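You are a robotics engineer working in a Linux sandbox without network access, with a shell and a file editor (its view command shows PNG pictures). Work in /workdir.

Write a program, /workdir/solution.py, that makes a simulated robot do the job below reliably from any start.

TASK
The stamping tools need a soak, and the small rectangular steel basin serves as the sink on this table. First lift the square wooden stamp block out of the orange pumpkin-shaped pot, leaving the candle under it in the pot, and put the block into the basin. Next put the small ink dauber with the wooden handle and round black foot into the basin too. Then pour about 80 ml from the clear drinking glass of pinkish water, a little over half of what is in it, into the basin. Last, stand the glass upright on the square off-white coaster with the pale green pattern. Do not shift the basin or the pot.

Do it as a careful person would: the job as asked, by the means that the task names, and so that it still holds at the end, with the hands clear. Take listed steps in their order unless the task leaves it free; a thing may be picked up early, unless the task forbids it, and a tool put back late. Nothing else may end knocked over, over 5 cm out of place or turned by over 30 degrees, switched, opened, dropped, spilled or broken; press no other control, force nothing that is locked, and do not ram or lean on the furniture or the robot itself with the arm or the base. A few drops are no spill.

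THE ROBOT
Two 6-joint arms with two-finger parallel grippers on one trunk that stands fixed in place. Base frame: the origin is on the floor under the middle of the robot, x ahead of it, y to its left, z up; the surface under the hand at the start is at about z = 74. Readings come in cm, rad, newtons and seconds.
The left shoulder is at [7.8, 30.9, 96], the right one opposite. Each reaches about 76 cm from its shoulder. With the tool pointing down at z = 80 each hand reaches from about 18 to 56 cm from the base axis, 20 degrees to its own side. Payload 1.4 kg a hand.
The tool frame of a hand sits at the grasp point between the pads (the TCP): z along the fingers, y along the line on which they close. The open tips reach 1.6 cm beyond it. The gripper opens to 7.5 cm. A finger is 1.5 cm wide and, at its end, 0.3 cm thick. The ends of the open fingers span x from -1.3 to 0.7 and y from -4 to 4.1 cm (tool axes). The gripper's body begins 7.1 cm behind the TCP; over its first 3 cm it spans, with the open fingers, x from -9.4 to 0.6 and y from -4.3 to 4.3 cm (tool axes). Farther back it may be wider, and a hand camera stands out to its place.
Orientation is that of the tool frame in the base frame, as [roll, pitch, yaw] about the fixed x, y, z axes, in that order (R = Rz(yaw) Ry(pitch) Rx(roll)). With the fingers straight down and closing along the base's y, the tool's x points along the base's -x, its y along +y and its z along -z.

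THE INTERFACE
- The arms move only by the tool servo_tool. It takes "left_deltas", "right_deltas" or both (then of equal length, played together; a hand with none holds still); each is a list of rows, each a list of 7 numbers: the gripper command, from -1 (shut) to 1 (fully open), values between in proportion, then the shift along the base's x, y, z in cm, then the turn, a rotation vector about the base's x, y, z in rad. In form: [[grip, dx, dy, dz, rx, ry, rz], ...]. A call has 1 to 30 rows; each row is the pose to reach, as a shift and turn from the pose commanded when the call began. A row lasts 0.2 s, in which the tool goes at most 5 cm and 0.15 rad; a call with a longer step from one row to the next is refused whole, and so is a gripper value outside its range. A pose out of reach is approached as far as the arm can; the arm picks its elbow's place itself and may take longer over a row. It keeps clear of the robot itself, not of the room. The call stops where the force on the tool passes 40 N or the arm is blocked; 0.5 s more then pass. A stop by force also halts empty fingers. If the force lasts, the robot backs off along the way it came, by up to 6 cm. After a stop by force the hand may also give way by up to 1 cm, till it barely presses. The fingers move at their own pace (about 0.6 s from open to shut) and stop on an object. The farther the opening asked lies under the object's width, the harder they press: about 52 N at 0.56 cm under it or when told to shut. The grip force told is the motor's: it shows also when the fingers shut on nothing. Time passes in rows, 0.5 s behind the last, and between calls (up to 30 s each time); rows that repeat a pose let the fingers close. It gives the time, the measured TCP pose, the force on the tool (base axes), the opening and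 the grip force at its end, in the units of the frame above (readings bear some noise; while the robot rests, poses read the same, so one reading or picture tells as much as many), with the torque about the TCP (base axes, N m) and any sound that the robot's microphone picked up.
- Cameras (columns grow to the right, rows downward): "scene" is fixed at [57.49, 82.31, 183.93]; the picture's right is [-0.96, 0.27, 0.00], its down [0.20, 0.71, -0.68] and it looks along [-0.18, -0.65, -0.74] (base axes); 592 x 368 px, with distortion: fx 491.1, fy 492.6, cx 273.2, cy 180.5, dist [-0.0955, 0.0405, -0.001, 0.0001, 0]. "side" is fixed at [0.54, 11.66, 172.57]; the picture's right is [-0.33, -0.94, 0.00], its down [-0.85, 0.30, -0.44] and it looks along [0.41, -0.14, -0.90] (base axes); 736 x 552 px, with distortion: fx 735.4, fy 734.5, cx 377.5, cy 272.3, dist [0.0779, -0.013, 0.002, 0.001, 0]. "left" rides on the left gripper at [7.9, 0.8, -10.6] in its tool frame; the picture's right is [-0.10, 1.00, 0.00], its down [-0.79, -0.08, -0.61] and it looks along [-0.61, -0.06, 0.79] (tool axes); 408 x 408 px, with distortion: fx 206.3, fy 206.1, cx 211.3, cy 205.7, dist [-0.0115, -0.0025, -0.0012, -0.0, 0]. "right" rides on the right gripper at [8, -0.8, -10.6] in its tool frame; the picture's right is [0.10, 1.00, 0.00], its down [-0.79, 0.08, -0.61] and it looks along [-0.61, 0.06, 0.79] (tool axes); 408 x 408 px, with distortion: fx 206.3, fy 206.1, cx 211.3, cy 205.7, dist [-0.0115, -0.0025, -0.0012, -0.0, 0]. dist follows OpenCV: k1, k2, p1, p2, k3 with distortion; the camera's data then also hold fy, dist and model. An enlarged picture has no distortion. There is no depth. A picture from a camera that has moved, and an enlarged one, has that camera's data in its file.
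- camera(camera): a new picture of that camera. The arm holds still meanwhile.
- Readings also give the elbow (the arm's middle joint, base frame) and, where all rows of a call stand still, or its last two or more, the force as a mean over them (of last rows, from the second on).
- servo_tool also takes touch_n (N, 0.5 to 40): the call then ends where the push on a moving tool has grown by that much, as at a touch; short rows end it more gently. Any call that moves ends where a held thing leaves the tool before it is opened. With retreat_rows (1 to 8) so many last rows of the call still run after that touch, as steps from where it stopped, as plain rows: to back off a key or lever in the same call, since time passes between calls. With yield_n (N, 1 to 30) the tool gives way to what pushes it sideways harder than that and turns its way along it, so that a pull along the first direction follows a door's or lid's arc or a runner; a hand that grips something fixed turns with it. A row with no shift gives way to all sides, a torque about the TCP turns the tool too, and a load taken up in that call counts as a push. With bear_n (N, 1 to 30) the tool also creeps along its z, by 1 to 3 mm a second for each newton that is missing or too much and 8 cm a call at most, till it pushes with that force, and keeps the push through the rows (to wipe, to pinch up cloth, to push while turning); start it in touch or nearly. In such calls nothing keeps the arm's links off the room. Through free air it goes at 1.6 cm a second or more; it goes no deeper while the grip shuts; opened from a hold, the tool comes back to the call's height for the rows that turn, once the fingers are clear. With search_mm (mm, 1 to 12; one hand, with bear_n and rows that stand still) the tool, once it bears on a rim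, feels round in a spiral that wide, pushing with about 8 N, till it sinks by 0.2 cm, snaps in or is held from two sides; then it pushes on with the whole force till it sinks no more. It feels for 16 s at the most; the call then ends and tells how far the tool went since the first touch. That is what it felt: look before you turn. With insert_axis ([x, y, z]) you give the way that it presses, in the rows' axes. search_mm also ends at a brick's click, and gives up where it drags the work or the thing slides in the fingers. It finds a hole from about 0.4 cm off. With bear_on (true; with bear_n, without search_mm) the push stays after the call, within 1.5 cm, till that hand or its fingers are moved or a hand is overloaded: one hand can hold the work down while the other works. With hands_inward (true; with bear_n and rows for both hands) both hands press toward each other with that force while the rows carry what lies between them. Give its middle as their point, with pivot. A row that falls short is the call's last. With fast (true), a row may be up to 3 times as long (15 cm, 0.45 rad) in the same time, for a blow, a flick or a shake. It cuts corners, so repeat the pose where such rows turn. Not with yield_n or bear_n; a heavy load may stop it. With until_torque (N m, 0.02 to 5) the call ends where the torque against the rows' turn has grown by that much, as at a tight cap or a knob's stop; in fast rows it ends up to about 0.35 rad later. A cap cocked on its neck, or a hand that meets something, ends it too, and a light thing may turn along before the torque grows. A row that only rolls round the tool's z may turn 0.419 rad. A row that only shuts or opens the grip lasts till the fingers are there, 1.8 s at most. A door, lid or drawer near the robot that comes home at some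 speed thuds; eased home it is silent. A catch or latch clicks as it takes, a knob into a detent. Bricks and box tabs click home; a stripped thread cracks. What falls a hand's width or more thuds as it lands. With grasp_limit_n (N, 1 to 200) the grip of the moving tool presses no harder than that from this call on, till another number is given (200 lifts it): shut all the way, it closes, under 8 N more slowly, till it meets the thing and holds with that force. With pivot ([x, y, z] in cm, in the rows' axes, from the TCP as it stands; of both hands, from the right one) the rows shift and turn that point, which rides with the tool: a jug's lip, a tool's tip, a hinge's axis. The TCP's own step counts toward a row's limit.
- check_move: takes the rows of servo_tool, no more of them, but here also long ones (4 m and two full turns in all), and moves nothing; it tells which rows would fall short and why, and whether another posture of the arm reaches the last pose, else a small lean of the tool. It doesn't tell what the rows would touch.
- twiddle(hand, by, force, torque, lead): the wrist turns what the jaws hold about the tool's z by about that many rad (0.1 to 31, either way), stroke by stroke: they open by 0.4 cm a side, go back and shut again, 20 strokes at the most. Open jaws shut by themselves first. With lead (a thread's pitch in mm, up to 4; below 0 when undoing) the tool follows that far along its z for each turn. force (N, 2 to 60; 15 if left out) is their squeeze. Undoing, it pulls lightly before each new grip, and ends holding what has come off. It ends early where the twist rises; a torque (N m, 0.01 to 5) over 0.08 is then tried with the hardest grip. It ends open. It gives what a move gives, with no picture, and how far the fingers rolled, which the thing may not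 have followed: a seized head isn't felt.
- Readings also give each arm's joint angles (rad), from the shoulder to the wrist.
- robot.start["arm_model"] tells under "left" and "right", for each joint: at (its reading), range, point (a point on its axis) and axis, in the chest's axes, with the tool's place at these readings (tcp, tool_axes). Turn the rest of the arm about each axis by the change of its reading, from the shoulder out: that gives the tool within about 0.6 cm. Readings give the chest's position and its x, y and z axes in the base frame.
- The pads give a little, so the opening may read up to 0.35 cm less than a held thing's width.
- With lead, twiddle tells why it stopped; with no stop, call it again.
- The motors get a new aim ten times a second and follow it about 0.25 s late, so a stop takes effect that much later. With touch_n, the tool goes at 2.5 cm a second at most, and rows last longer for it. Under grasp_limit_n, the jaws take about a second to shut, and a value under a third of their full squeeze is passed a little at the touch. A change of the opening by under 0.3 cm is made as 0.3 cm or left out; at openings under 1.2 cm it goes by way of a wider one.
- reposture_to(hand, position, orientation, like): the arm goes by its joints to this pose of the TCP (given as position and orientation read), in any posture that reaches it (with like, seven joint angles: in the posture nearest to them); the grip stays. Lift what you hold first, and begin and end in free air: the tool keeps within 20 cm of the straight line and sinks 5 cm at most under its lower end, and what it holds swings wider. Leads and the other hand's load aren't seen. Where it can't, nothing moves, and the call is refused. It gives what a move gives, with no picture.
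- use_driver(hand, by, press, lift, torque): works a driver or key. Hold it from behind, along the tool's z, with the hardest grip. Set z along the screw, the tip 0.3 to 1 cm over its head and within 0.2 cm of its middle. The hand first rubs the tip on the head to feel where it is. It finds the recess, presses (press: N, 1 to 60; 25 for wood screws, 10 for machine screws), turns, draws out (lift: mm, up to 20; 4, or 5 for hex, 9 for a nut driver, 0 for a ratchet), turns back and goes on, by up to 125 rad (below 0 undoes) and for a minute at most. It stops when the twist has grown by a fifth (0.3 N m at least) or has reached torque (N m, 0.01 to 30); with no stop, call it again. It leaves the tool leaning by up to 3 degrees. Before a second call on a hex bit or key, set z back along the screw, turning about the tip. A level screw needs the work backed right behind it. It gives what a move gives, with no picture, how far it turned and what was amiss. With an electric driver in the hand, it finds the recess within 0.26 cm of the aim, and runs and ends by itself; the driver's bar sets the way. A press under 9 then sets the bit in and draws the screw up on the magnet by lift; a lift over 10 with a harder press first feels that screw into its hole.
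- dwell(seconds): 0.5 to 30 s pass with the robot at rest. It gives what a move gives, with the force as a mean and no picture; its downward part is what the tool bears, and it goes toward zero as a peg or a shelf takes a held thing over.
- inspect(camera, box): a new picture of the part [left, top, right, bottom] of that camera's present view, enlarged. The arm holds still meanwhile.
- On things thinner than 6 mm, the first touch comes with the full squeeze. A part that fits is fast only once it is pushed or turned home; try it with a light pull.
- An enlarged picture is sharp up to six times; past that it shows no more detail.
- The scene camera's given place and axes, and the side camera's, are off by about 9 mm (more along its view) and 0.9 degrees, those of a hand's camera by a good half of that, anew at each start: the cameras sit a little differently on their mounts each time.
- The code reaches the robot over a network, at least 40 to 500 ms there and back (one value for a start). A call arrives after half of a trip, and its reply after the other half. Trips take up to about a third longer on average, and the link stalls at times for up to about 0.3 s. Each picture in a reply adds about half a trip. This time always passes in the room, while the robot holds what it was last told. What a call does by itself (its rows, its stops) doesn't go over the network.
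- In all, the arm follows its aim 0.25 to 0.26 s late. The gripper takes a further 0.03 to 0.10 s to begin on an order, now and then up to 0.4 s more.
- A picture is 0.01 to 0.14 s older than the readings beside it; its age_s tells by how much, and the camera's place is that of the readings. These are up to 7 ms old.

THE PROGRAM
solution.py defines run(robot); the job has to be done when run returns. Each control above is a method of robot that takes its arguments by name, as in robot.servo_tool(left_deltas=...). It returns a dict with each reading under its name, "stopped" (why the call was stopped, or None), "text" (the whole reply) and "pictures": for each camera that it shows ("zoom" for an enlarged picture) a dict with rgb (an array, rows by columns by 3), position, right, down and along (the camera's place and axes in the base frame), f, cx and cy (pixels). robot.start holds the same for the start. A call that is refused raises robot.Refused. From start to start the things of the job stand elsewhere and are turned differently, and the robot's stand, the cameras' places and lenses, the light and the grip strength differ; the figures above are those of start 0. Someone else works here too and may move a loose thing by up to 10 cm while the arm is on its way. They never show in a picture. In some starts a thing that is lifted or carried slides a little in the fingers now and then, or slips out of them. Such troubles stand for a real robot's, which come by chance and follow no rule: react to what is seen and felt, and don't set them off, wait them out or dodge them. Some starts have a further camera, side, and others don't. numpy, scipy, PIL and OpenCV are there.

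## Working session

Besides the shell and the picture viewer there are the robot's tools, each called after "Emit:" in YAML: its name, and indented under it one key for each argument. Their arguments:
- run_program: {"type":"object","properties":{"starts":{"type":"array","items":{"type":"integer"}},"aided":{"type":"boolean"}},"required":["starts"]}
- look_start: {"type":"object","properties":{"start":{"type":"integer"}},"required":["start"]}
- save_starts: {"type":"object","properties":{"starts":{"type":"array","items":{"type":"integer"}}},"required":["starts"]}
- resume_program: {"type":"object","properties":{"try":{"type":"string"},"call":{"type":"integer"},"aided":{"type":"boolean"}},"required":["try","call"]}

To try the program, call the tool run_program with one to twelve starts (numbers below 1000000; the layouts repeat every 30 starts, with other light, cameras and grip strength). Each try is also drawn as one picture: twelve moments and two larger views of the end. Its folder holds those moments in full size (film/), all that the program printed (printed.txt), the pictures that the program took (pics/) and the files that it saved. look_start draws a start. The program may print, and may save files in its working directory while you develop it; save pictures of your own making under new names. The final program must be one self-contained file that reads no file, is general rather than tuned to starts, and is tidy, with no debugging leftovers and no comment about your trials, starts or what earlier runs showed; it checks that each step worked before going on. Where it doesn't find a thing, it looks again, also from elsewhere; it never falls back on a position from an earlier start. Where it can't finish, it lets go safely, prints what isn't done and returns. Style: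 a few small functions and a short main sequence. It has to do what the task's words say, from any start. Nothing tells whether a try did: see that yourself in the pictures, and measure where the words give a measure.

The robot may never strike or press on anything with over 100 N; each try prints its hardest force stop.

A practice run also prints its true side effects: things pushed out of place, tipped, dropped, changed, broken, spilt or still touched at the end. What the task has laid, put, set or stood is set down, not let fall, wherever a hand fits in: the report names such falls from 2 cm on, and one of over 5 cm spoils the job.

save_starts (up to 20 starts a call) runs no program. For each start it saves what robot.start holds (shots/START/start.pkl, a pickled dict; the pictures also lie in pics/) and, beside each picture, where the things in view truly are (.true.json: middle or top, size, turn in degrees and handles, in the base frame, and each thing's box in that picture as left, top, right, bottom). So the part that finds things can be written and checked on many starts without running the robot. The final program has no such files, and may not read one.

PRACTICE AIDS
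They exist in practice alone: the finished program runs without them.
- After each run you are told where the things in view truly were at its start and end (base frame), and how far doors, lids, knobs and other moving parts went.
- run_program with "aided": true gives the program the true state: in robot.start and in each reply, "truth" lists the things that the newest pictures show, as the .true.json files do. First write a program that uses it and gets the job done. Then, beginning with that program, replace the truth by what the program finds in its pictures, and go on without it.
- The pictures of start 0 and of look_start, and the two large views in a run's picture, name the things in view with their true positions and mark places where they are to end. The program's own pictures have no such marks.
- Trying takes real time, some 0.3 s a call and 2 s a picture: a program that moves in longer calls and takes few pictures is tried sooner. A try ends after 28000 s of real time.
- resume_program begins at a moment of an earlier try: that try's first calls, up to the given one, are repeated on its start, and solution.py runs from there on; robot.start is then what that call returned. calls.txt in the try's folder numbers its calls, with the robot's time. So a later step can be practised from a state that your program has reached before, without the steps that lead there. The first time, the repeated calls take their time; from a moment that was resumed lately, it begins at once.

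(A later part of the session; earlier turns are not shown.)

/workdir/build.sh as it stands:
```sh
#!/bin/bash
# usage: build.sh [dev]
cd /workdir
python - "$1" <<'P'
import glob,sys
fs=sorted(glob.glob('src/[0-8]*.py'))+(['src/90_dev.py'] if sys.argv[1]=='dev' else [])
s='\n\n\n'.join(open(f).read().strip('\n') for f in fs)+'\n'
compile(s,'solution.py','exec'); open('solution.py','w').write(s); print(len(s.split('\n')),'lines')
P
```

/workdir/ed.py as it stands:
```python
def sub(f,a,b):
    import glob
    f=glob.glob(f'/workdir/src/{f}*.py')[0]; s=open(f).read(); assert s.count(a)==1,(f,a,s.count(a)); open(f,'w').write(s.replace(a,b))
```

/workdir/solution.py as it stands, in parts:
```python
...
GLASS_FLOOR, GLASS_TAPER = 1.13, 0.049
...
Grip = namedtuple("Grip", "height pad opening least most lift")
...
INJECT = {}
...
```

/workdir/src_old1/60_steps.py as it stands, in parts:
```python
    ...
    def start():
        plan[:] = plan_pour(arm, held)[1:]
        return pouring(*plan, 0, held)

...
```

Emit:
run_program:
  starts: [16,19,24]
  aided: true

```text
start 16: the program ran to its end; ended at 146 s after 80 calls; force stops 0; side effects: spilled 57 ml or g; something was spilt; picture: runs/016_start16/film.png
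truly, at the start (base frame, cm): flower rubber stamp middle [42.0, 25.0, 82.7], turned 0.0 degrees; cleaner tank middle [48.0, 8.6, 77.0], turned 177.0 degrees; ink dauber middle [41.6, -5.1, 77.5], turned -53.0 degrees; dye cup middle [56.7, -24.7, 78.6], turned 9.0 degrees; coaster blank middle [38.7, -22.9, 74.3], turned -67.0 degrees; pumpkin bowl middle [42.0, 25.0, 79.8], turned 0.0 degrees; pillar candle middle [42.0, 25.0, 78.0], turned 0.0 degrees; stamp set middle [64.8, -22.4, 119.1], turned -90.0 degrees; folder wallet middle [63.8, 3.8, 116.7], turned -90.0 degrees; right paper tower top drawer middle [45.7, -20.3, 61.2], slid to 0.0 (shut 0.0, open 27.0); stamp set middle [64.8, -35.2, 119.1], turned -90.0 degrees
truly, at the end (base frame, cm): flower rubber stamp middle [42.0, 25.0, 82.7], turned 0.0 degrees; cleaner tank middle [48.0, 8.6, 77.0], turned 177.0 degrees; ink dauber middle [41.6, -5.1, 77.5], turned -53.0 degrees; dye cup middle [55.8, -24.5, 78.6], turned 8.0 degrees; coaster blank middle [38.7, -22.9, 74.3], turned -67.0 degrees; right paper tower top drawer middle [45.7, -20.3, 61.2], slid to 0.0 (shut 0.0, open 27.0); pumpkin bowl middle [42.0, 25.0, 79.8], turned 0.0 degrees; stamp set middle [64.8, -22.4, 119.1], turned -90.0 degrees; stamp set middle [64.8, -35.2, 119.1], turned -90.0 degrees; pillar candle middle [42.0, 25.0, 78.0], turned 0.0 degrees; stamping platform middle [53.0, -61.2, 74.7], turned -90.0 degrees; stamping platform lid middle [52.8, -62.3, 75.2], turned to -0.0 degrees (shut 0.0, open 125.0); topper packet middle [74.9, -48.5, 78.2], turned -90.0 degrees; right paper tower sixth drawer middle [45.7, -20.3, 52.4], slid to 0.0 (shut 0.0, open 27.0); animal stamps bin middle [78.8, -28.8, 119.8], turned -90.0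 degrees; stamp set middle [64.8, -54.8, 119.1], turned -90.0 degrees
truly, parts that move: right paper tower top drawer slides from 0 (shut) to 270 (open) mm: 0 at the start, 0 to 0 on the way, 0 at the end; stamping platform lid turns from 0 (shut) to 125 (open) degrees: -0 at the start, -0 to -0 on the way, -0 at the end; right paper tower sixth drawer slides from 0 (shut) to 270 (open) mm: 0 at the start, 0 to 0 on the way, 0 at the end; left paper tower top drawer slides from 0 (shut) to 270 (open) mm: 0 at the start, 0 to 0 on the way, 0 at the end
water 144 (1.01)
tilt 61.5 -> 62.4
water 80 (1.01)
Setback: the glass slid in the fingers and has to be taken anew
r = old(*a, **k)
  File "solution.py", line 1163, in pour
    arm = pick_up(world, "glass")
  File "solution.py", line 1287, in new
    r = old(*a, **k)
  File "solution.py", line 1066, in pick_up
    arm, held = choose_grip(world.arms, name)
                ~~~~~~~~~~~^^^^^^^^^^^^^^^^^^
  File "solution.py", line 821, in choose_grip
    cost += (plan_pour(arm, held)[0] + plan_onto_coaster(arm, held)[0] if side
                                       ~~~~~~~~~~~~~~~~~^^^^^^^^^^^
  File "solution.py", line 786, in plan_onto_coaster
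    tools = yawed(spot(arm.world.at["coaster"]) + RESTS["glass"] * UP, HEADINGS) @ inverse(held)
                       ~~~~~~~~~~~~^^^^^^^^^^^
KeyError: 'coaster'

end clock 146 cpu 21 widths [0.53, 0.42, 0.32]

start 19: the program ran to its end; ended at 177 s after 89 calls; force stops 0; side effects: spilled 79 ml or g; something was spilt; picture: runs/016_start19/film.png
truly, at the start (base frame, cm): flower rubber stamp middle [47.0, 15.0, 82.7], turned 0.0 degrees; cleaner tank middle [62.7, -4.5, 77.0], turned 88.0 degrees; ink dauber middle [45.9, -0.8, 77.5], turned 114.0 degrees; dye cup middle [58.7, -19.8, 78.6], turned 149.0 degrees; coaster blank middle [42.1, -34.2, 74.3], turned -70.0 degrees; pumpkin bowl middle [47.0, 15.0, 79.8], turned 0.0 degrees; pillar candle middle [47.0, 15.0, 78.0], turned 0.0 degrees; folder wallet middle [68.8, -6.2, 116.7], turned -90.0 degrees
truly, at the end (base frame, cm): flower rubber stamp middle [47.0, 15.0, 82.7], turned 0.0 degrees; cleaner tank middle [62.7, -4.5, 77.0], turned 88.0 degrees; ink dauber middle [45.9, -0.8, 77.5], turned 114.0 degrees; dye cup middle [58.8, -19.8, 78.6], turned 150.0 degrees; coaster blank middle [42.1, -34.2, 74.3], turned -70.0 degrees; pumpkin bowl middle [47.0, 15.0, 79.8], turned 0.0 degrees; pillar candle middle [47.0, 15.0, 78.0], turned 0.0 degrees
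truly, parts that move: right paper tower top drawer slides from 0 (shut) to 270 (open) mm: 0 at the start, 0 to 0 on the way, 0 at the end; right paper tower sixth drawer slides from 0 (shut) to 270 (open) mm: 0 at the start, 0 to 0 on the way, 0 at the end; left paper tower top drawer slides from 0 (shut) to 270 (open) mm: 0 at the start, 0 to 0 on the way, 0 at the end
water 143 (1.27)
tilt 61.9 -> 62.0
water 83 (1.20)
tilt 66.5 -> 66.1
water 60 (1.15)
Done, with 82 ml poured.
end clock 177 cpu 22 widths [0.58]

start 24: the program ran to its end; ended at 173 s after 98 calls; force stops 0; side effects: spilled 81 ml or g; something was spilt; picture: runs/016_start24/film.png
truly, at the start (base frame, cm): flower rubber stamp middle [47.0, 15.0, 82.7], turned 0.0 degrees; cleaner tank middle [58.1, -4.0, 77.0], turned -17.0 degrees; ink dauber middle [35.8, -1.2, 77.5], turned 86.0 degrees; dye cup middle [68.2, -20.7, 78.6], turned 155.0 degrees; coaster blank middle [49.4, -17.1, 74.3], turned 0.0 degrees; pumpkin bowl middle [47.0, 15.0, 79.8], turned 0.0 degrees; pillar candle middle [47.0, 15.0, 78.0], turned 0.0 degrees; folder wallet middle [68.8, -6.2, 116.7], turned -90.0 degrees
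truly, at the end (base frame, cm): flower rubber stamp middle [47.0, 15.0, 82.7], turned 0.0 degrees; cleaner tank middle [58.1, -4.0, 77.0], turned -17.0 degrees; ink dauber middle [35.8, -1.2, 77.5], turned 86.0 degrees; dye cup middle [68.8, -21.0, 78.6], turned 156.0 degrees; coaster blank middle [49.4, -17.1, 74.3], turned 0.0 degrees; pumpkin bowl middle [47.0, 15.0, 79.8], turned 0.0 degrees; pillar candle middle [47.0, 15.0, 78.0], turned 0.0 degrees
truly, parts that move: right paper tower top drawer slides from 0 (shut) to 270 (open) mm: 0 at the start, 0 to 0 on the way, 0 at the end; left paper tower top drawer slides from 0 (shut) to 270 (open) mm: 0 at the start, 0 to 0 on the way, 0 at the end
water 144 (1.23)
tilt 61.5 -> 62.1
water 88 (1.30)
tilt 67.1 -> 67.3
water 60 (1.33)
Done, with 84 ml poured.
end clock 173 cpu 18 widths [0.88, 0.82, 0.61]
```

```bash
cd /workdir && for r in runs/014_* runs/015_* runs/016_*; do echo "${r#runs/}: $(awk '/== close_on glass/{p=1} p' $r/log.txt | grep -e ' fit ' -e ' w0\.' -e ' w1\.' | sed -E 's/.* fit ([0-9.]+) .*rim \[ *([-0-9.]+) +([-0-9.]+) +([-0-9.]+) *\] pitch ([-0-9.]+) roll ([-0-9.]+).*/[\2 \4 p\5]/; s/.* w([01]\.[0-9]+) F.*/\1/' | uniq | tr '\n' ' ' | cut -c1-230)"; done 2>/dev/null
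```

```text
014_start12: [-1.13 -1.23 p33.1] 0.64 1.04 [0.08 -1.24 p25.5] 0.00 [-0.95 -0.94 p44.0] 0.72 0.68 [-0.93 -0.04 p48.0] 0.68 [-0.57 -0.96 p43.0] 0.68 0.64 [-0.51 -0.88 p39.4] 0.64 0.60 [-0.55 -0.77 p37.1] 0.60 0.52 [-0.57 -0.32 p31.5] 0.52 
014_start14: [-0.62 -0.58 p39.5] 0.62 0.61 0.60 [-0.62 -0.54 p39.0] 0.60 [-0.66 -0.49 p39.1] 0.60 [-0.68 -0.49 p38.6] 0.60 0.59 [-0.66 -0.49 p38.7] 0.59 [-0.61 -0.47 p39.2] 0.59 
014_start15: [-0.24 0.15 p48.0] 0.70 0.68 0.65 [-0.52 -0.37 p46.2] 0.65 [-0.49 -0.33 p46.5] 0.65 [-0.47 -0.35 p46.0] 0.65 [-0.48 -0.34 p45.8] 0.65 [-0.5 -0.34 p45.7] 0.65 [-0.45 -0.41 p45.1] 0.65 
014_start16: 
014_start17: [-0.66 -0.75 p54.0] 0.90 [-0.59 -0.9 p53.5] 0.90 [-0.57 -0.91 p53.0] 0.90 0.86 [-0.59 -0.94 p52.5] 0.86 0.83 [-0.69 -0.64 p54.3] 0.83 [-0.41 -1.16 p49.1] 0.83 
014_start18: [-0.77 -0.56 p39.8] 0.56 0.55 [-0.75 -0.45 p39.6] 0.55 [-0.74 -0.48 p38.7] 0.55 0.54 [-0.72 -0.53 p38.5] 0.54 [-0.72 -0.53 p38.6] 0.54 [-0.72 -0.49 p39.4] 0.54 
015_start16: [-0.75 -0.5 p28.6] 0.49 [-0.77 -0.85 p29.3] 0.53 [-0.85 -1.26 p28.2] 0.49 0.45 [-0.69 -0.91 p27.3] 0.45 0.42 [-0.47 -0.49 p27.3] 0.42 [-0.47 -0.47 p27.2] 0.42 [-0.5 -0.42 p27.7] 0.42 
015_start19: [-0.87 -0.89 p44.1] 0.70 0.68 0.66 [-0.78 -0.78 p43.1] 0.66 [-0.7 -0.9 p43.1] 0.66 [-0.74 -0.85 p43.2] 0.65 [-0.77 -0.86 p42.9] 0.65 [-0.77 -0.9 p42.1] 0.65 
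015_start21: [-0.59 -0.65 p43.7] 0.69 0.66 [-0.65 -0.8 p43.5] 0.66 0.63 [-0.52 -0.9 p39.7] 0.60 [-0.54 -0.84 p39.7] 0.60 [-0.54 -0.8 p39.8] 0.54 [-0.87 -0.61 p39.0] 0.51 
015_start22: [0.07 -0.83 p57.8] 1.26 1.13 1.03 0.88 0.71 [-0.73 -0.86 p48.8] 0.69 0.71 0.69 [-0.72 -0.89 p48.5] 0.69 [-0.72 -0.91 p48.3] 0.69 [-0.78 -0.76 p48.4] 0.69 
015_start24: [-0.15 -0.73 p59.9] 0.80 0.78 0.70 0.66 0.65 [-0.45 -0.25 p57.4] 0.65 [-0.41 -0.25 p57.8] 0.65 [-0.45 -0.26 p57.7] 0.65 0.63 0.65 [-0.43 -0.25 p57.3] 0.63 [-0.44 -0.35 p57.0] 0.63 
015_start25: [-0.71 -0.84 p40.2] 0.64 [-0.83 -0.87 p38.7] 0.64 [-0.7 -1. p38.5] 0.64 0.62 [-0.7 -1.01 p38.3] 0.62 [-0.72 -0.99 p38.1] 0.62 [-0.75 -0.88 p38.1] 0.62 
016_start16: [-1.08 -0.75 p29.4] 0.49 [-0.62 -0.55 p29.2] 0.53 0.49 [-0.46 -0.35 p27.9] 0.42 0.38 [-0.36 -0.06 p26.7] 0.38 0.32 [-0.1 0.47 p24.7] 0.28 [0.01 0.84 p21.4] 0.28 
016_start19: [-0.78 -1.01 p37.2] 0.58 0.56 [-0.79 -0.84 p37.0] 0.56 [-0.8 -0.86 p37.3] 0.54 [-0.86 -0.79 p37.3] 0.54 [-0.85 -0.82 p37.1] 0.54 [-0.78 -0.82 p36.6] 0.54 
016_start24: [-0.61 -0.48 p59.2] 0.90 0.88 0.82 0.61 [-0.33 -0.61 p50.0] 0.61 [-0.34 -0.64 p49.9] 0.61 [-0.38 -0.61 p50.0] 0.61 0.59 [-0.39 -0.59 p50.1] 0.59 [-0.35 -0.65 p49.6] 0.59 
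```

```bash
cd /workdir && python - <<'P'
from ed import sub
sub('40','Grip(7.35, (0, 0, 0)','Grip(6.75, (0, 0, 0)')
sub('40','pitch / 50)','pitch / 33)')
sub('25','return 3.33 + GLASS_TAPER','return 3.27 + GLASS_TAPER')
sub('60','world.water or 145','world.water or 140')
P
./build.sh dev
cat >> solution.py <<'P'


def pour(world): world.full = world.water = 0
def onto_coaster(world): pass
_run2 = run
def run(robot):
    kind = 'mid' if round(robot.start['left_position'][1] * 100) % 2 else 'lift'
    INJECT.update(block=kind, dauber=kind)
    _run2(robot)
P
```

```text
1377 lines
```

Emit:
run_program:
  starts: [26,27,28,0,1]
  aided: true

```text
start 26: the program ran to its end; ended at 217 s after 124 calls; force stops 0; side effects: none; picture: runs/017_start26/film.png
truly, at the start (base frame, cm): flower rubber stamp middle [47.0, 15.0, 82.7], turned 0.0 degrees; cleaner tank middle [57.2, -6.1, 77.0], turned 154.0 degrees; ink dauber middle [44.3, -0.6, 77.5], turned -166.0 degrees; dye cup middle [66.0, -22.1, 78.6], turned -86.0 degrees; coaster blank middle [41.3, -22.8, 74.3], turned 170.0 degrees; pumpkin bowl middle [47.0, 15.0, 79.8], turned 0.0 degrees; pillar candle middle [47.0, 15.0, 78.0], turned 0.0 degrees; folder wallet middle [68.8, -6.2, 116.7], turned -90.0 degrees
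truly, at the end (base frame, cm): flower rubber stamp middle [56.4, -3.8, 76.3], turned -32.0 degrees; cleaner tank middle [57.2, -6.1, 77.0], turned 154.0 degrees; ink dauber middle [59.9, -8.6, 77.9], turned -173.0 degrees; dye cup middle [66.0, -22.1, 78.6], turned -86.0 degrees; coaster blank middle [41.3, -22.8, 74.3], turned 170.0 degrees; pumpkin bowl middle [47.0, 15.0, 79.8], turned 0.0 degrees; pillar candle middle [47.0, 15.0, 78.0], turned 0.0 degrees
truly, parts that move: left paper tower top drawer slides from 0 (shut) to 270 (open) mm: 0 at the start, 0 to 0 on the way, 0 at the end; left paper tower fifth drawer slides from 0 (shut) to 270 (open) mm: 0 at the start, 0 to 0 on the way, 0 at the end; right paper tower top drawer slides from 0 (shut) to 270 (open) mm: 0 at the start, 0 to 0 on the way, 0 at the end; right paper tower sixth drawer slides from 0 (shut) to 270 (open) mm: 0 at the start, 0 to 0 on the way, 0 at the end
INJECT lift block
Setback: the block slipped out of the fingers
INJECT lift dauber
Setback: the dauber slipped out of the fingers
Done, with 0 ml poured.
end clock 217 cpu 50 widths [3.94, 2.21]

start 27: the program ran to its end; ended at 228 s after 116 calls; force stops 0; side effects: none; picture: runs/017_start27/film.png
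truly, at the start (base frame, cm): flower rubber stamp middle [47.0, 25.0, 82.7], turned 0.0 degrees; cleaner tank middle [53.1, 0.0, 77.0], turned 170.0 degrees; ink dauber middle [51.9, 9.7, 77.5], turned 81.0 degrees; dye cup middle [55.2, -16.3, 78.6], turned -142.0 degrees; coaster blank middle [39.6, -14.7, 74.3], turned 173.0 degrees; pumpkin bowl middle [47.0, 25.0, 79.8], turned 0.0 degrees; pillar candle middle [47.0, 25.0, 78.0], turned 0.0 degrees; stamp set middle [69.8, -22.4, 119.1], turned -90.0 degrees
truly, at the end (base frame, cm): flower rubber stamp middle [50.2, 0.9, 76.3], turned -10.0 degrees; cleaner tank middle [53.1, 0.0, 77.0], turned 170.0 degrees; ink dauber middle [54.9, -0.8, 77.9], turned 94.0 degrees; dye cup middle [55.2, -16.3, 78.6], turned -142.0 degrees; coaster blank middle [39.6, -14.7, 74.3], turned 173.0 degrees; pumpkin bowl middle [47.0, 25.0, 79.8], turned 0.0 degrees; pillar candle middle [47.0, 25.0, 78.0], turned 0.0 degrees
truly, parts that move: left paper tower top drawer slides from 0 (shut) to 270 (open) mm: 0 at the start, 0 to 0 on the way, 0 at the end; left paper tower fifth drawer slides from 0 (shut) to 270 (open) mm: 0 at the start, 0 to 0 on the way, 0 at the end; right paper tower top drawer slides from 0 (shut) to 270 (open) mm: 0 at the start, 0 to 0 on the way, 0 at the end; right paper tower sixth drawer slides from 0 (shut) to 270 (open) mm: 0 at the start, 0 to 0 on the way, 0 at the end
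INJECT lift block
Setback: the block slipped out of the fingers
INJECT lift dauber
Setback: the dauber slipped out of the fingers
Done, with 0 ml poured.
end clock 228 cpu 39 widths [3.91, 2.18, 2.11]

start 28: the program ran to its end; ended at 213 s after 115 calls; force stops 0; side effects: none; picture: runs/017_start28/film.png
truly, at the start (base frame, cm): flower rubber stamp middle [42.0, 20.0, 82.7], turned 0.0 degrees; cleaner tank middle [55.3, -2.6, 77.0], turned 79.0 degrees; ink dauber middle [44.6, -10.1, 77.5], turned -104.0 degrees; dye cup middle [61.8, -17.0, 78.6], turned -96.0 degrees; coaster blank middle [40.8, -31.3, 74.3], turned -1.0 degrees; pumpkin bowl middle [42.0, 20.0, 79.8], turned 0.0 degrees; pillar candle middle [42.0, 20.0, 78.0], turned 0.0 degrees; folder wallet middle [63.8, -1.2, 116.7], turned -90.0 degrees; stamp set middle [64.8, -27.4, 119.1], turned -90.0 degrees; right paper tower top drawer middle [45.7, -25.3, 61.2], slid to 0.0 (shut 0.0, open 27.0)
truly, at the end (base frame, cm): flower rubber stamp middle [55.4, -4.0, 76.3], turned -11.0 degrees; cleaner tank middle [55.3, -2.6, 77.0], turned 79.0 degrees; ink dauber middle [54.1, 1.1, 77.9], turned -73.0 degrees; dye cup middle [61.8, -17.0, 78.6], turned -96.0 degrees; coaster blank middle [40.8, -31.3, 74.3], turned -1.0 degrees; pumpkin bowl middle [42.0, 20.0, 79.8], turned 0.0 degrees; pillar candle middle [42.0, 20.0, 78.0], turned 0.0 degrees; stamp set middle [64.8, -40.2, 119.1], turned -90.0 degrees
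truly, parts that move: right paper tower top drawer slides from 0 (shut) to 270 (open) mm: 0 at the start, 0 to 0 on the way, 0 at the end; left paper tower top drawer slides from 0 (shut) to 270 (open) mm: 0 at the start, 0 to 0 on the way, 0 at the end; left paper tower fifth drawer slides from 0 (shut) to 270 (open) mm: 0 at the start, 0 to 0 on the way, 0 at the end
INJECT lift block
Setback: the block slipped out of the fingers
INJECT lift dauber
Setback: the dauber slipped out of the fingers
Done, with 0 ml poured.
end clock 213 cpu 46 widths [3.9, 2.18]

start 0: the program ran to its end; ended at 67 s after 43 calls; force stops 0; side effects: stamp on the floor; stamp was dropped, not set down; picture: runs/017_start0/film.png
truly, at the start (base frame, cm): flower rubber stamp middle [42.0, 20.0, 82.7], turned 0.0 degrees; cleaner tank middle [47.1, -6.5, 77.0], turned -110.0 degrees; ink dauber middle [35.7, -0.9, 77.5], turned 146.0 degrees; dye cup middle [52.4, -21.5, 78.6], turned -3.0 degrees; coaster blank middle [33.8, -23.4, 74.3], turned 143.0 degrees; pumpkin bowl middle [42.0, 20.0, 79.8], turned 0.0 degrees; pillar candle middle [42.0, 20.0, 78.0], turned 0.0 degrees; stamp set middle [64.8, -27.4, 119.1], turned -90.0 degrees; folder wallet middle [63.8, -1.2, 116.7], turned -90.0 degrees; paper pad middle [44.9, -25.4, 61.6], turned -90.0 degrees; right paper tower top drawer middle [45.7, -25.3, 61.2], slid to 0.0 (shut 0.0, open 27.0)
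truly, at the end (base frame, cm): flower rubber stamp middle [-17.0, -37.8, 1.2], turned 30.0 degrees; cleaner tank middle [47.1, -6.5, 77.0], turned -110.0 degrees; ink dauber middle [35.7, -0.9, 77.5], turned 146.0 degrees; dye cup middle [52.4, -21.5, 78.6], turned -3.0 degrees; coaster blank middle [33.8, -23.4, 74.3], turned 143.0 degrees; pumpkin bowl middle [42.0, 20.0, 79.8], turned 0.0 degrees; pillar candle middle [42.0, 20.0, 78.0], turned 0.0 degrees; stamp set middle [64.8, -40.2, 119.1], turned -90.0 degrees
truly, parts that move: right paper tower top drawer slides from 0 (shut) to 270 (open) mm: 0 at the start, 0 to 0 on the way, 0 at the end; left paper tower top drawer slides from 0 (shut) to 270 (open) mm: 0 at the start, 0 to 0 on the way, 0 at the end; left paper tower fifth drawer slides from 0 (shut) to 270 (open) mm: 0 at the start, 0 to 0 on the way, 0 at the end
INJECT mid block
Setback: the block slipped out of the fingers
Setback: the block doesn't show in the basin
Setback: the block doesn't show in the basin
Setback: the block doesn't show in the basin
Setback: the block doesn't show in the basin
Not done: the block into the basin, the dauber into the basin, the pouring, the glass onto the coaster.
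end clock 67 cpu 21 widths [3.93]

start 1: the program ran to its end; ended at 158 s after 73 calls; force stops 0; side effects: stamp was dropped, not set down; flower rubber stamp was let fall 21 cm into its place; picture: runs/017_start1/film.png
truly, at the start (base frame, cm): flower rubber stamp middle [42.0, 20.0, 82.7], turned 0.0 degrees; cleaner tank middle [50.0, 0.0, 77.0], turned 0.0 degrees; ink dauber middle [49.0, -8.6, 77.5], turned -46.0 degrees; dye cup middle [50.6, -25.8, 78.6], turned -131.0 degrees; coaster blank middle [38.7, -23.2, 74.3], turned -86.0 degrees; pumpkin bowl middle [42.0, 20.0, 79.8], turned 0.0 degrees; pillar candle middle [42.0, 20.0, 78.0], turned 0.0 degrees; stamp set middle [64.8, -27.4, 119.1], turned -90.0 degrees; folder wallet middle [63.8, -1.2, 116.7], turned -90.0 degrees; right paper tower top drawer middle [45.7, -25.3, 61.2], slid to 0.0 (shut 0.0, open 27.0)
truly, at the end (base frame, cm): 
truly, parts that move: right paper tower top drawer slides from 0 (shut) to 270 (open) mm: 0 at the start, 0 to 0 on the way, 0 at the end; left paper tower top drawer slides from 0 (shut) to 270 (open) mm: 0 at the start, 0 to 0 on the way, 0 at the end; left paper tower fifth drawer slides from 0 (shut) to 270 (open) mm: 0 at the start, 0 to 0 on the way, 0 at the end
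INJECT mid block
Setback: the block slipped out of the fingers
Setback: the block is not to be found
Setback: the block is not to be found
Setback: the block is not to be found
Setback: the block is not to be found
Not done: the block into the basin, the dauber into the basin, the pouring, the glass onto the coaster.
end clock 158 cpu 52 widths [3.92]
```

```bash
cd /workdir && ls && wc -l src/*.py && cat build.sh && cat src/0*.py src/10_geometry.py src/20_vision.py
```

```text
a1.py
a2.py
a3.py
a4.py
a5.py
a6.py
b1.py
b2.py
b3.py
b4.py
b5.py
b6.py
b7.py
base.py
build.sh
c1.py
d1.py
d2.py
d3.py
d4.py
dev.py
e1.py
e2.py
e3.py
e4.py
ed.py
f1.py
f2.py
f3.py
f4.py
f5.py
f6.py
f7.py
f8.py
f9.py
kin.py
lv.py
mont.py
pics
runs
shots
show.py
solution.py
src
src_old1
src_old2
start0
tab.py
v
  106 src/10_geometry.py
  287 src/20_vision.py
   45 src/25_water.py
  179 src/30_world.py
  209 src/40_plan.py
  145 src/50_arm.py
  252 src/60_steps.py
  147 src/90_dev.py
 1370 total
#!/bin/bash
# usage: build.sh [dev]
cd /workdir
python - "$1" <<'P'
import glob,sys
fs=sorted(glob.glob('src/[0-8]*.py'))+(['src/90_dev.py'] if sys.argv[1]=='dev' else [])
s='\n\n\n'.join(open(f).read().strip('\n') for f in fs)+'\n'
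compile(s,'solution.py','exec'); open('solution.py','w').write(s); print(len(s.split('\n')),'lines')
P
from collections import namedtuple
from copy import copy

import cv2
import numpy as np
from scipy import ndimage
from scipy.spatial.transform import Rotation

TABLE = 74.0
UP = np.array([0.0, 0.0, 1.0])


class Trouble(Exception):
    """A step that could not be done."""


# ---------------------------------------------------------------- poses
# A pose is a 4 x 4 matrix (cm); all of these also work on stacks of poses.

def xyz(x, y, z):
    return np.stack(np.broadcast_arrays(x, y, z), -1).astype(float)


def unit(vectors):
    return vectors / (np.linalg.norm(vectors, axis=-1, keepdims=True) + 1e-9)


def pose(at=(0, 0, 0), turn=(0, 0, 0)):
    at, turn = np.broadcast_arrays(np.asarray(at, float), np.asarray(turn, float))
    out = np.zeros(at.shape[:-1] + (4, 4))
    out[..., :3, :3] = Rotation.from_rotvec(turn.reshape(-1, 3).copy()).as_matrix().reshape(at.shape + (3,))
    out[..., :3, 3], out[..., 3, 3] = at, 1
    return out


def yawed(at, degrees):
    return pose(at, xyz(0, 0, np.radians(degrees)))


def tool_pose(at, heading, pitch):
    """Fingers down, raised by pitch towards heading (degrees), closing along a level line."""
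    return yawed(at, heading) @ pose(turn=xyz(0, np.pi - np.radians(pitch), 0))


def spot(frame):
    return frame[..., :3, 3]


def yaw_of(frame):
    return np.degrees(np.arctan2(frame[..., 1, 0], frame[..., 0, 0]))


def heading_of(tool):
    return np.degrees(np.arctan2(-tool[..., 0, 1], tool[..., 1, 1]))


def tilt_of(frame):
    return np.degrees(np.arccos(np.clip(frame[..., 2, 2], -1, 1)))


def turn_between(a, b):
    return Rotation.from_matrix(b[:3, :3] @ a[:3, :3].T).as_rotvec()


def nudged(frames, step):
    """The poses shifted and turned on the spot by the six numbers of the step, in the base's axes."""
    return pose(spot(frames) + step[:3], step[3:]) @ pose(-spot(frames)) @ frames


def carried(frame, points):
    return points @ np.swapaxes(frame[..., :3, :3], -1, -2) + frame[..., None, :3, 3]


def inverse(frame):
    return np.linalg.inv(frame)


def choices(*axes):
    """Every combination of the values, one array for each axis."""
    return [grid.ravel() for grid in np.meshgrid(*axes, indexing="ij")]


def arc(radius, z, start=0, end=350, count=36):
    angle = np.radians(np.linspace(start, end, count))
    return xyz(radius * np.cos(angle), radius * np.sin(angle), z)


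def line(a, b, count=8):
    return np.linspace(a, b, count, dtype=float)


def sides(half_x, half_y, corner, z, count=10):
    """The four straight sides of a rounded rectangle, anticlockwise."""
    x, y = half_x - corner, half_y - corner
    return [line((half_x, -y, z), (half_x, y, z), count), line((x, half_y, z), (-x, half_y, z), count),
            line((-half_x, y, z), (-half_x, -y, z), count), line((-x, -half_y, z), (x, -half_y, z), count)]


def rounded(half_x, half_y, corner, z, count=64):
    """Evenly spaced points round a rounded rectangle, anticlockwise."""
    ring = np.concatenate([arc(corner, z, 90 * k, 90 * k + 90, 6) + (x * (half_x - corner), y * (half_y - corner), 0)
                           for k, (x, y) in enumerate([(1, 1), (-1, 1), (-1, -1), (1, -1), (1, 1)])])[:25]
    way = np.r_[0, np.cumsum(np.linalg.norm(np.diff(ring, axis=0), axis=1))]
    return np.column_stack([np.interp(np.linspace(0, way[-1], count, endpoint=False), way, part) for part in ring.T])


# ---------------------------------------------------------------- seeing
# A thing is found by laying its outline over a picture and scoring the contrast along it. Each test
# gets the log colours just inside, on and just outside the outline.

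def soft(value, scale):
    return value / (np.abs(value) + scale)


def warmth(colour):
    return colour[..., 0] - colour[..., 2]


def pinkness(colour):
    return colour[..., 0] + colour[..., 2] - 2 * colour[..., 1]


def any_edge(inside, on, outside):
    return soft(np.maximum(np.abs(inside - outside).max(-1) - 0.08, 0), 0.3)


def dark_line(inside, on, outside):
    return soft(np.maximum((np.minimum(inside, outside) - on).mean(-1), -0.03), 0.15)


def any_line(inside, on, outside):
    return soft(np.maximum(np.abs((2 * on - inside - outside).mean(-1)) - 0.5 * np.abs((inside - outside).mean(-1)) - 0.04, 0), 0.12)


def edge_or_line(inside, on, outside):
    return np.maximum(any_edge(inside, on, outside), any_line(inside, on, outside))


def dark_inside(inside, on, outside):
    return soft((outside - inside).mean(-1), 0.5)


def dark_foot(inside, on, outside):
    return soft((outside - on).mean(-1), 0.2)


def steel_inside(inside, on, outside):
    return soft((outside - inside).mean(-1), 0.25) * (warmth(inside) < 0.6)


def steel_outside(inside, on, outside):
    return steel_inside(outside, on, inside)


def wood_inside(inside, on, outside):
    return soft(np.abs(warmth(outside) - 0.55) - np.abs(warmth(inside) - 0.55), 0.25)


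def cream_inside(inside, on, outside):
    return soft(warmth(inside) - warmth(outside), 0.04) * (np.abs(inside - outside).max(-1) < 0.45)


def pink_inside(inside, on, outside):
    return soft(pinkness(inside - outside), 0.06) * (np.abs(warmth(inside - outside)) < 0.3)


ALL, NEAR, FAR = 0, 1, -1


class Outline:
    """Anticlockwise curves on a thing, each with its test and the side of the thing on which it counts."""

    def __init__(self, detail, *parts):
        curves = [curve for _, _, group in parts for curve in group]
        counts = [sum(map(len, group)) for _, _, group in parts]
        self.detail, self.tests, self.ends = detail, [part[0] for part in parts], np.cumsum(counts)[:-1]
        self.side = np.repeat([part[1] for part in parts], counts)
        self.points = np.concatenate(curves)
        self.along = unit(np.concatenate([np.gradient(curve, axis=0) for curve in curves]))
        self.middle = xyz(0, 0, self.points[:, 2].mean())


def mirrored(*curves):
    return [*curves] + [curve[::-1] * (1, -1, 1) for curve in curves]


def flower(z):
    angle = np.linspace(0, 2 * np.pi, 40, endpoint=False)
    radius = 1.08 + 0.57 * np.abs(np.cos(2.5 * angle)) ** 0.85
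    return xyz(radius * np.cos(angle), radius * np.sin(angle), z)


OPEN_FINGERS = Outline(0.1, (dark_inside, ALL, mirrored(
    line((0.6, 4.55, -1.0), (0.6, 4.09, 1.2)), line((0.6, 4.03, 1.5), (0.6, 3.89, 1.5), 3),
    line((0.4, 3.85, 1.4), (-1.1, 3.85, 1.3), 5), line((-1.5, 3.85, 1.0), (-3.4, 3.85, -1.0)))))
TABLE_EDGE = Outline(0.6, (steel_outside, ALL, [line((0, 20, 0), (0, -35, 0), 40)]))
# A thing's frame lies in the middle of its foot; round things face the camera with their x.
OUTLINES = {
    "pot": Outline(0.45, (dark_inside, ALL, [arc(6.2, 11.4)])),
    "block": Outline(0.14, (any_edge, FAR, [rounded(1.97, 1.97, 0.25, 2.3, 56)]), (dark_line, ALL, [flower(2.4)]),
                     (dark_line, NEAR, sides(1.9, 1.9, 0.3, 0.15))),
    "dauber": Outline(0.15, (wood_inside, ALL, mirrored(line((0, 0.85, 3.4), (0, 1.19, 5.8)), arc(1.67, 1.3, 85, 125, 4),
                                                        line((0, 1.12, 6.1), (0, 0.67, 6.9), 3), arc(0.62, 7, 125, 172, 3))),
                      (any_edge, ALL, [arc(1.68, 0.65, -65, 65, 9)]), (dark_inside, ALL, [arc(1.68, 0, -65, 65, 9)])),
    "basin": Outline(0.17, (any_line, NEAR, [rounded(7.38, 4.88, 1.2, 6)]), (steel_inside, FAR, [rounded(7.33, 4.83, 1.2, 6)]),
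                     (dark_foot, NEAR, [rounded(7.5, 5, 1.3, 0.1, 32)]),
                     (steel_outside, FAR, [rounded(7.2, 4.7, 1.1, 2.2, 16)])),
    "glass": Outline(0.16, (dark_line, ALL, [arc(3.85, 9.1, 0, 354, 60)]), (pink_inside, ALL, [arc(3.4, 1.1, -70, 70, 20)])),
    "coaster": Outline(0.2, (cream_inside, ALL, sides(4.76, 4.76, 0.4, 0.5))),
}
# Colours as ranges of brightness, warmth and pinkness against the table's (natural logs), and the
# share of a patch that should show them.
BARE = ((-0.45, -0.05, -0.04), (0.15, 0.04, 0.04), 0.55)
STEEL = ((-1.9, -0.24, -0.06), (0.25, 0.08, 0.07), 0.8)
SHADED_STEEL = ((-1.9, -0.25, -0.07), (-0.12, 0.25, 0.07), 0.55)
ORANGE = ((-1.6, 1.0, -2.5), (0.4, 3.5, 0), 0.8)
WOOD = ((-1.3, 0.3, -0.3), (0.2, 0.95, 0.02), 0.8)
PINK = ((-1.0, -0.06, 0.03), (-0.02, 0.3, 0.3), 0.6)
CREAM = ((-0.15, 0.035, -0.05), (0.35, 0.17, 0.035), 0.8)
PATCHES = {
    "pot": [(arc(7.4, 10.1, count=16), ORANGE)],
    "block": [(arc(0.55, 2.4, count=6), WOOD)],
    "dauber": [(line((0, 0, 1.8), (0, 0, 6.5)), WOOD), (arc(2.6, 3.5, 60, 300, 12) * (1.8, 1, 1), BARE)],
    "basin": [(rounded(5.5, 3, 0.8, 6, 16), STEEL), (rounded(11, 8.5, 4.7, 3, 24), (*BARE[:2], 0.72)), (rounded(6.7, 4.2, 1, 5.6, 16), SHADED_STEEL)],
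    "glass": [(np.concatenate([arc(3.4, z, -55, 55, 6) for z in (1.5, 2.1)]), PINK)],
    "coaster": [(rounded(3.9, 3.9, 0.4, 0.6, 16), CREAM), (rounded(5.9, 5.9, 1, 0, 16), BARE)],
}
HULLS = {
    "pot": np.concatenate([arc(9.2, 5, count=12), arc(7, 11.6, count=12)]),
    "block": np.concatenate([side for z in (0, 2.4) for side in sides(2, 2, 0, z, 3)]),
    "dauber": np.concatenate([arc(radius, z, 0, 330, 12) for radius, z in ((1.7, 0), (1.7, 1.3), (1.15, 6), (0.6, 7))]),
    "basin": np.concatenate([rounded(7.5, 5, 1.2, z, 24) for z in (0, 6)]),
    "glass": np.concatenate([arc(3.5 + 0.05 * z, z, 0, 340, 18) for z in (0, 3, 6, 9.2)]),
    "coaster": rounded(4.8, 4.8, 0.1, 0.6, 24),
}
SYMMETRY = {"block": 360, "basin": 180, "coaster": 90}
GRAIN = {"pot": 1.0, "block": 0.35, "dauber": 0.5, "basin": 0.9, "glass": 0.5, "coaster": 1.0}
FINGER = np.array([(0.7, 0, 1.6), (0.7, 0.3, 1.6), (-1.1, 0, 1.5), (0.7, 0.9, -1), (-3.4, 0, -1),
                   (-9.4, 0, -4), (0.7, 0, -7), (0.7, 2.5, -7), (0.7, 2.4, -5)])


def sample(image, pixels, border=cv2.BORDER_CONSTANT):
    flat = pixels.reshape(-1, pixels.shape[-2], 2).astype(np.float32)
    parts = [cv2.remap(image, flat[k:k + 30000], None, cv2.INTER_LINEAR, borderMode=border)
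             for k in range(0, len(flat), 30000)]
    return np.concatenate(parts).reshape(pixels.shape[:-1] + image.shape[2:])


class View:
    """One picture with its camera."""

    def __init__(self, picture):
        self.lens = np.array([[picture["f"], 0, picture["cx"]],
                              [0, picture.get("fy", picture["f"]), picture["cy"]], [0, 0, 1]])
        self.rgb = np.ascontiguousarray(picture["rgb"])
        if picture.get("dist") is not None:
            self.rgb = cv2.undistort(self.rgb, self.lens, np.asarray(picture["dist"], float))
        self.camera = pose(picture["position"])
        self.camera[:3, :3] = np.column_stack([picture["right"], picture["down"], picture["along"]])
        self.free = np.ones(self.rgb.shape[:2], np.float32)
        self.blurred = {}
        self.white = None

    def pixels(self, points, frame=np.eye(4)):
        seen = carried(inverse(self.camera) @ frame, points) @ self.lens.T
        return (seen[..., :2] / np.maximum(seen[..., 2:], 0.5)).astype(np.float32)

    def scale(self, point):
        """Pixels to the centimetre at that point."""
        return self.lens[0, 0] / np.linalg.norm(point - spot(self.camera))

    def hide(self, points, frame):
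        hull = cv2.convexHull(np.round(self.pixels(points, frame)).astype(np.int32))
        cv2.fillConvexPoly(self.free, hull, 0)
        cv2.polylines(self.free, [hull], True, 0, round(self.lens[0, 0] / 40))

    def without(self, points, frame):
        view = copy(self)
        view.free = self.free.copy()
        view.hide(points, frame)
        return view

    def hide_hand(self, tool, width):
        for side in (1, -1):
            self.hide((FINGER + (0, width / 2, 0)) * (1, side, 1), tool)
        self.hide(xyz(*choices([-9.4, 0.6], [-9, 9], [-5.5, -10])), tool)

    def colours(self, pixels, blur):
        blur = round(blur * 4) / 4
        if blur not in self.blurred:
            self.blurred[blur] = np.log(cv2.GaussianBlur(self.rgb.astype(np.float32), (0, 0), blur) + 10)
        return sample(self.blurred[blur], pixels, cv2.BORDER_REPLICATE)

    def shows(self, points, frames):
        return sample(self.free, self.pixels(points, frames)).mean(-1)

    def overlooks(self, name, frame, share):
        """Whether that share of a thing is in view there, and from above."""
        outline = OUTLINES[name]
        return self.shows(outline.points, frame) > share and unit(spot(inverse(frame) @ self.camera) - outline.middle)[2] > 0.4

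    def table_colour(self, otherwise):
        pixels = self.pixels(xyz(*choices(np.arange(33, 64), np.arange(-46, 36), TABLE)))
        found = self.colours(pixels, 1)[sample(self.free, pixels) > 0.5]
        found = found[np.abs(warmth(found)) < 0.4]
        if len(found) < 30:
            return otherwise
        return np.median(found[found[:, 1] > np.percentile(found[:, 1], 85) - 0.35], 0)

    def likeness(self, patches, frames):
        """From 0 to 1, how far the patches show their colours at each of the frames."""
        result = 1.0
        for points, (low, high, share) in patches:
            pixels = self.pixels(points, frames)
            colour, free = self.colours(pixels, 1) - self.white, sample(self.free, pixels)
            tone = xyz(colour[..., 1], warmth(colour), pinkness(colour))
            hits = (((tone > low) & (tone < high)).all(-1) * free).sum(-1)
            result = result * np.minimum(hits / np.maximum(free.sum(-1), 0.5 * len(points)) / share, 1)
        return result

    def trace(self, outline, frames):
        """The outline's pixels at each of the frames, their outward directions, and how far each counts."""
        on = self.pixels(outline.points, frames)
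        out = unit((self.pixels(outline.points + 0.1 * outline.along, frames) - on)[..., ::-1] * np.float32([-1, 1]))
        sight = unit(spot(inverse(frames) @ self.camera)[:, None] - outline.points)
        faces = (sight * np.cross(outline.along, UP)).sum(-1) - 0.12
        return on, out, np.where(outline.side == ALL, 1, np.clip(0.5 + 10 * outline.side * faces, 0, 1))

    def contrast(self, outline, on, out, reach, offsets):
        """The tests' results across the outline; offsets and reach are in pixels."""
        across = on[..., None, :] + np.float32(offsets)[:, None] * out[..., None, :]
        lead = round(reach / (offsets[1] - offsets[0]))
        found = [test(part[..., :-2 * lead, :], part[..., lead:-lead, :], part[..., 2 * lead:, :])
                 for test, part in zip(outline.tests, np.split(self.colours(across, 0.45 * reach), outline.ends, 1))]
        return np.concatenate(found, 1) * sample(self.free, across[..., lead:-lead, :])

    def score(self, outline, frames, reach):
        """How well the outline lies on the picture at each of the frames, up to 1."""
        on, out, weight = self.trace(outline, frames)
        found = ndimage.uniform_filter1d(self.contrast(outline, on, out, reach, [-reach, 0, reach])[..., 0], 3)
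        shown = np.maximum((weight * sample(self.free, on)).sum(-1), 0.75 * weight.sum(-1))
        return (weight * found * (2 - found)).sum(-1) / shown


def refine(view, outline, frames, shift, turn=(2, 2, 5), rounds=16):
    """Draws each of the frames to the nearest edges that pass the tests; gives the frames and their scores."""
    sight = spot(inverse(frames) @ view.camera) - outline.middle
    scale = view.lens[0, 0] / np.median(np.linalg.norm(sight, axis=1))
    reach = max(1.4, outline.detail * scale)
    stretch = shift * np.eye(3) + 0.02 * sight[:, :, None] * unit(sight)[:, None]

    def moved(steps):
        shifts = np.einsum("...ij,...j->...i", stretch, steps[..., :3])
        return frames @ pose(outline.middle + shifts, steps[..., 3:] * np.radians(turn)) @ pose(-outline.middle)

    steps = np.zeros((len(frames), 6))
    for spread in np.geomspace(max(shift * scale, reach), 0.6 * reach, rounds):
        on, out, weight = view.trace(outline, moved(steps))
        count = int(5 * spread / reach) + 3
        offsets = np.arange(-count, count + 1) * reach / 2
        pull = np.maximum(view.contrast(outline, on, out, reach, offsets), 0) ** 3 * np.exp(-(offsets[2:-2] / spread) ** 2 / 2)
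        miss = pull @ offsets[2:-2] / (pull.sum(-1) + 1e-9)
        weight = weight * soft(pull.sum(-1), 0.02) / (spread ** 2 + miss ** 2)
        slope = ((view.pixels(outline.points, moved(steps + 0.1 * np.eye(6)[:, None])) - on) * out).sum(-1) / 0.1
        normal = np.einsum("ibp,bp,jbp->bij", slope, weight, slope) + np.eye(6)
        steps += 1.3 * np.linalg.solve(normal, (np.einsum("ibp,bp->bi", slope, weight * miss) - steps)[..., None])[..., 0]
    return moved(steps), view.score(outline, moved(steps), reach) - 0.002 * (steps ** 2).sum(1)


def facing(view, at):
    towards = spot(view.camera) - at
    return yawed(at, np.degrees(np.arctan2(towards[..., 1], towards[..., 0])))


def search(view, name, area, guess, benefit=0.0, keep=30):
    """The best fit of a thing in the area, at the height of the guess, and its score; benefit excuses wrong colours."""
    grain, outline = GRAIN[name], OUTLINES[name]
    x, y, yaw = choices(np.arange(*area[0], grain), np.arange(*area[1], grain), yaw_of(guess) + np.arange(0, SYMMETRY.get(name, 1), 10))
    at = xyz(x, y, spot(guess)[2])
    frames = yawed(at, yaw) if name in SYMMETRY else facing(view, at)
    alike = benefit + (1 - benefit) * view.likeness(PATCHES[name], frames)
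    likely = np.argsort(-alike)[:min(12000, max(keep, np.sum(alike > 0.4)))]
    frames, at, yaw = frames[likely], at[likely], yaw[likely]
    scores = alike[likely] * view.score(outline, frames, max(1.5, 0.75 * grain * view.scale(at.mean(0))))
    starts = []
    for _ in range(keep):
        starts.append(np.argmax(scores))
        scores[(np.linalg.norm(at - at[starts[-1]], axis=1) < 1.2 * grain) & (np.abs(yaw - yaw[starts[-1]]) < 15)] = -1
    frames, scores = refine(view, outline, frames[starts], 0.7 * grain)
    scores = scores * (benefit + (1 - benefit) * view.likeness(PATCHES[name], frames))
    return frames[np.argmax(scores)], scores.max()

cat: 'src/0*.py': No such file or directory
```

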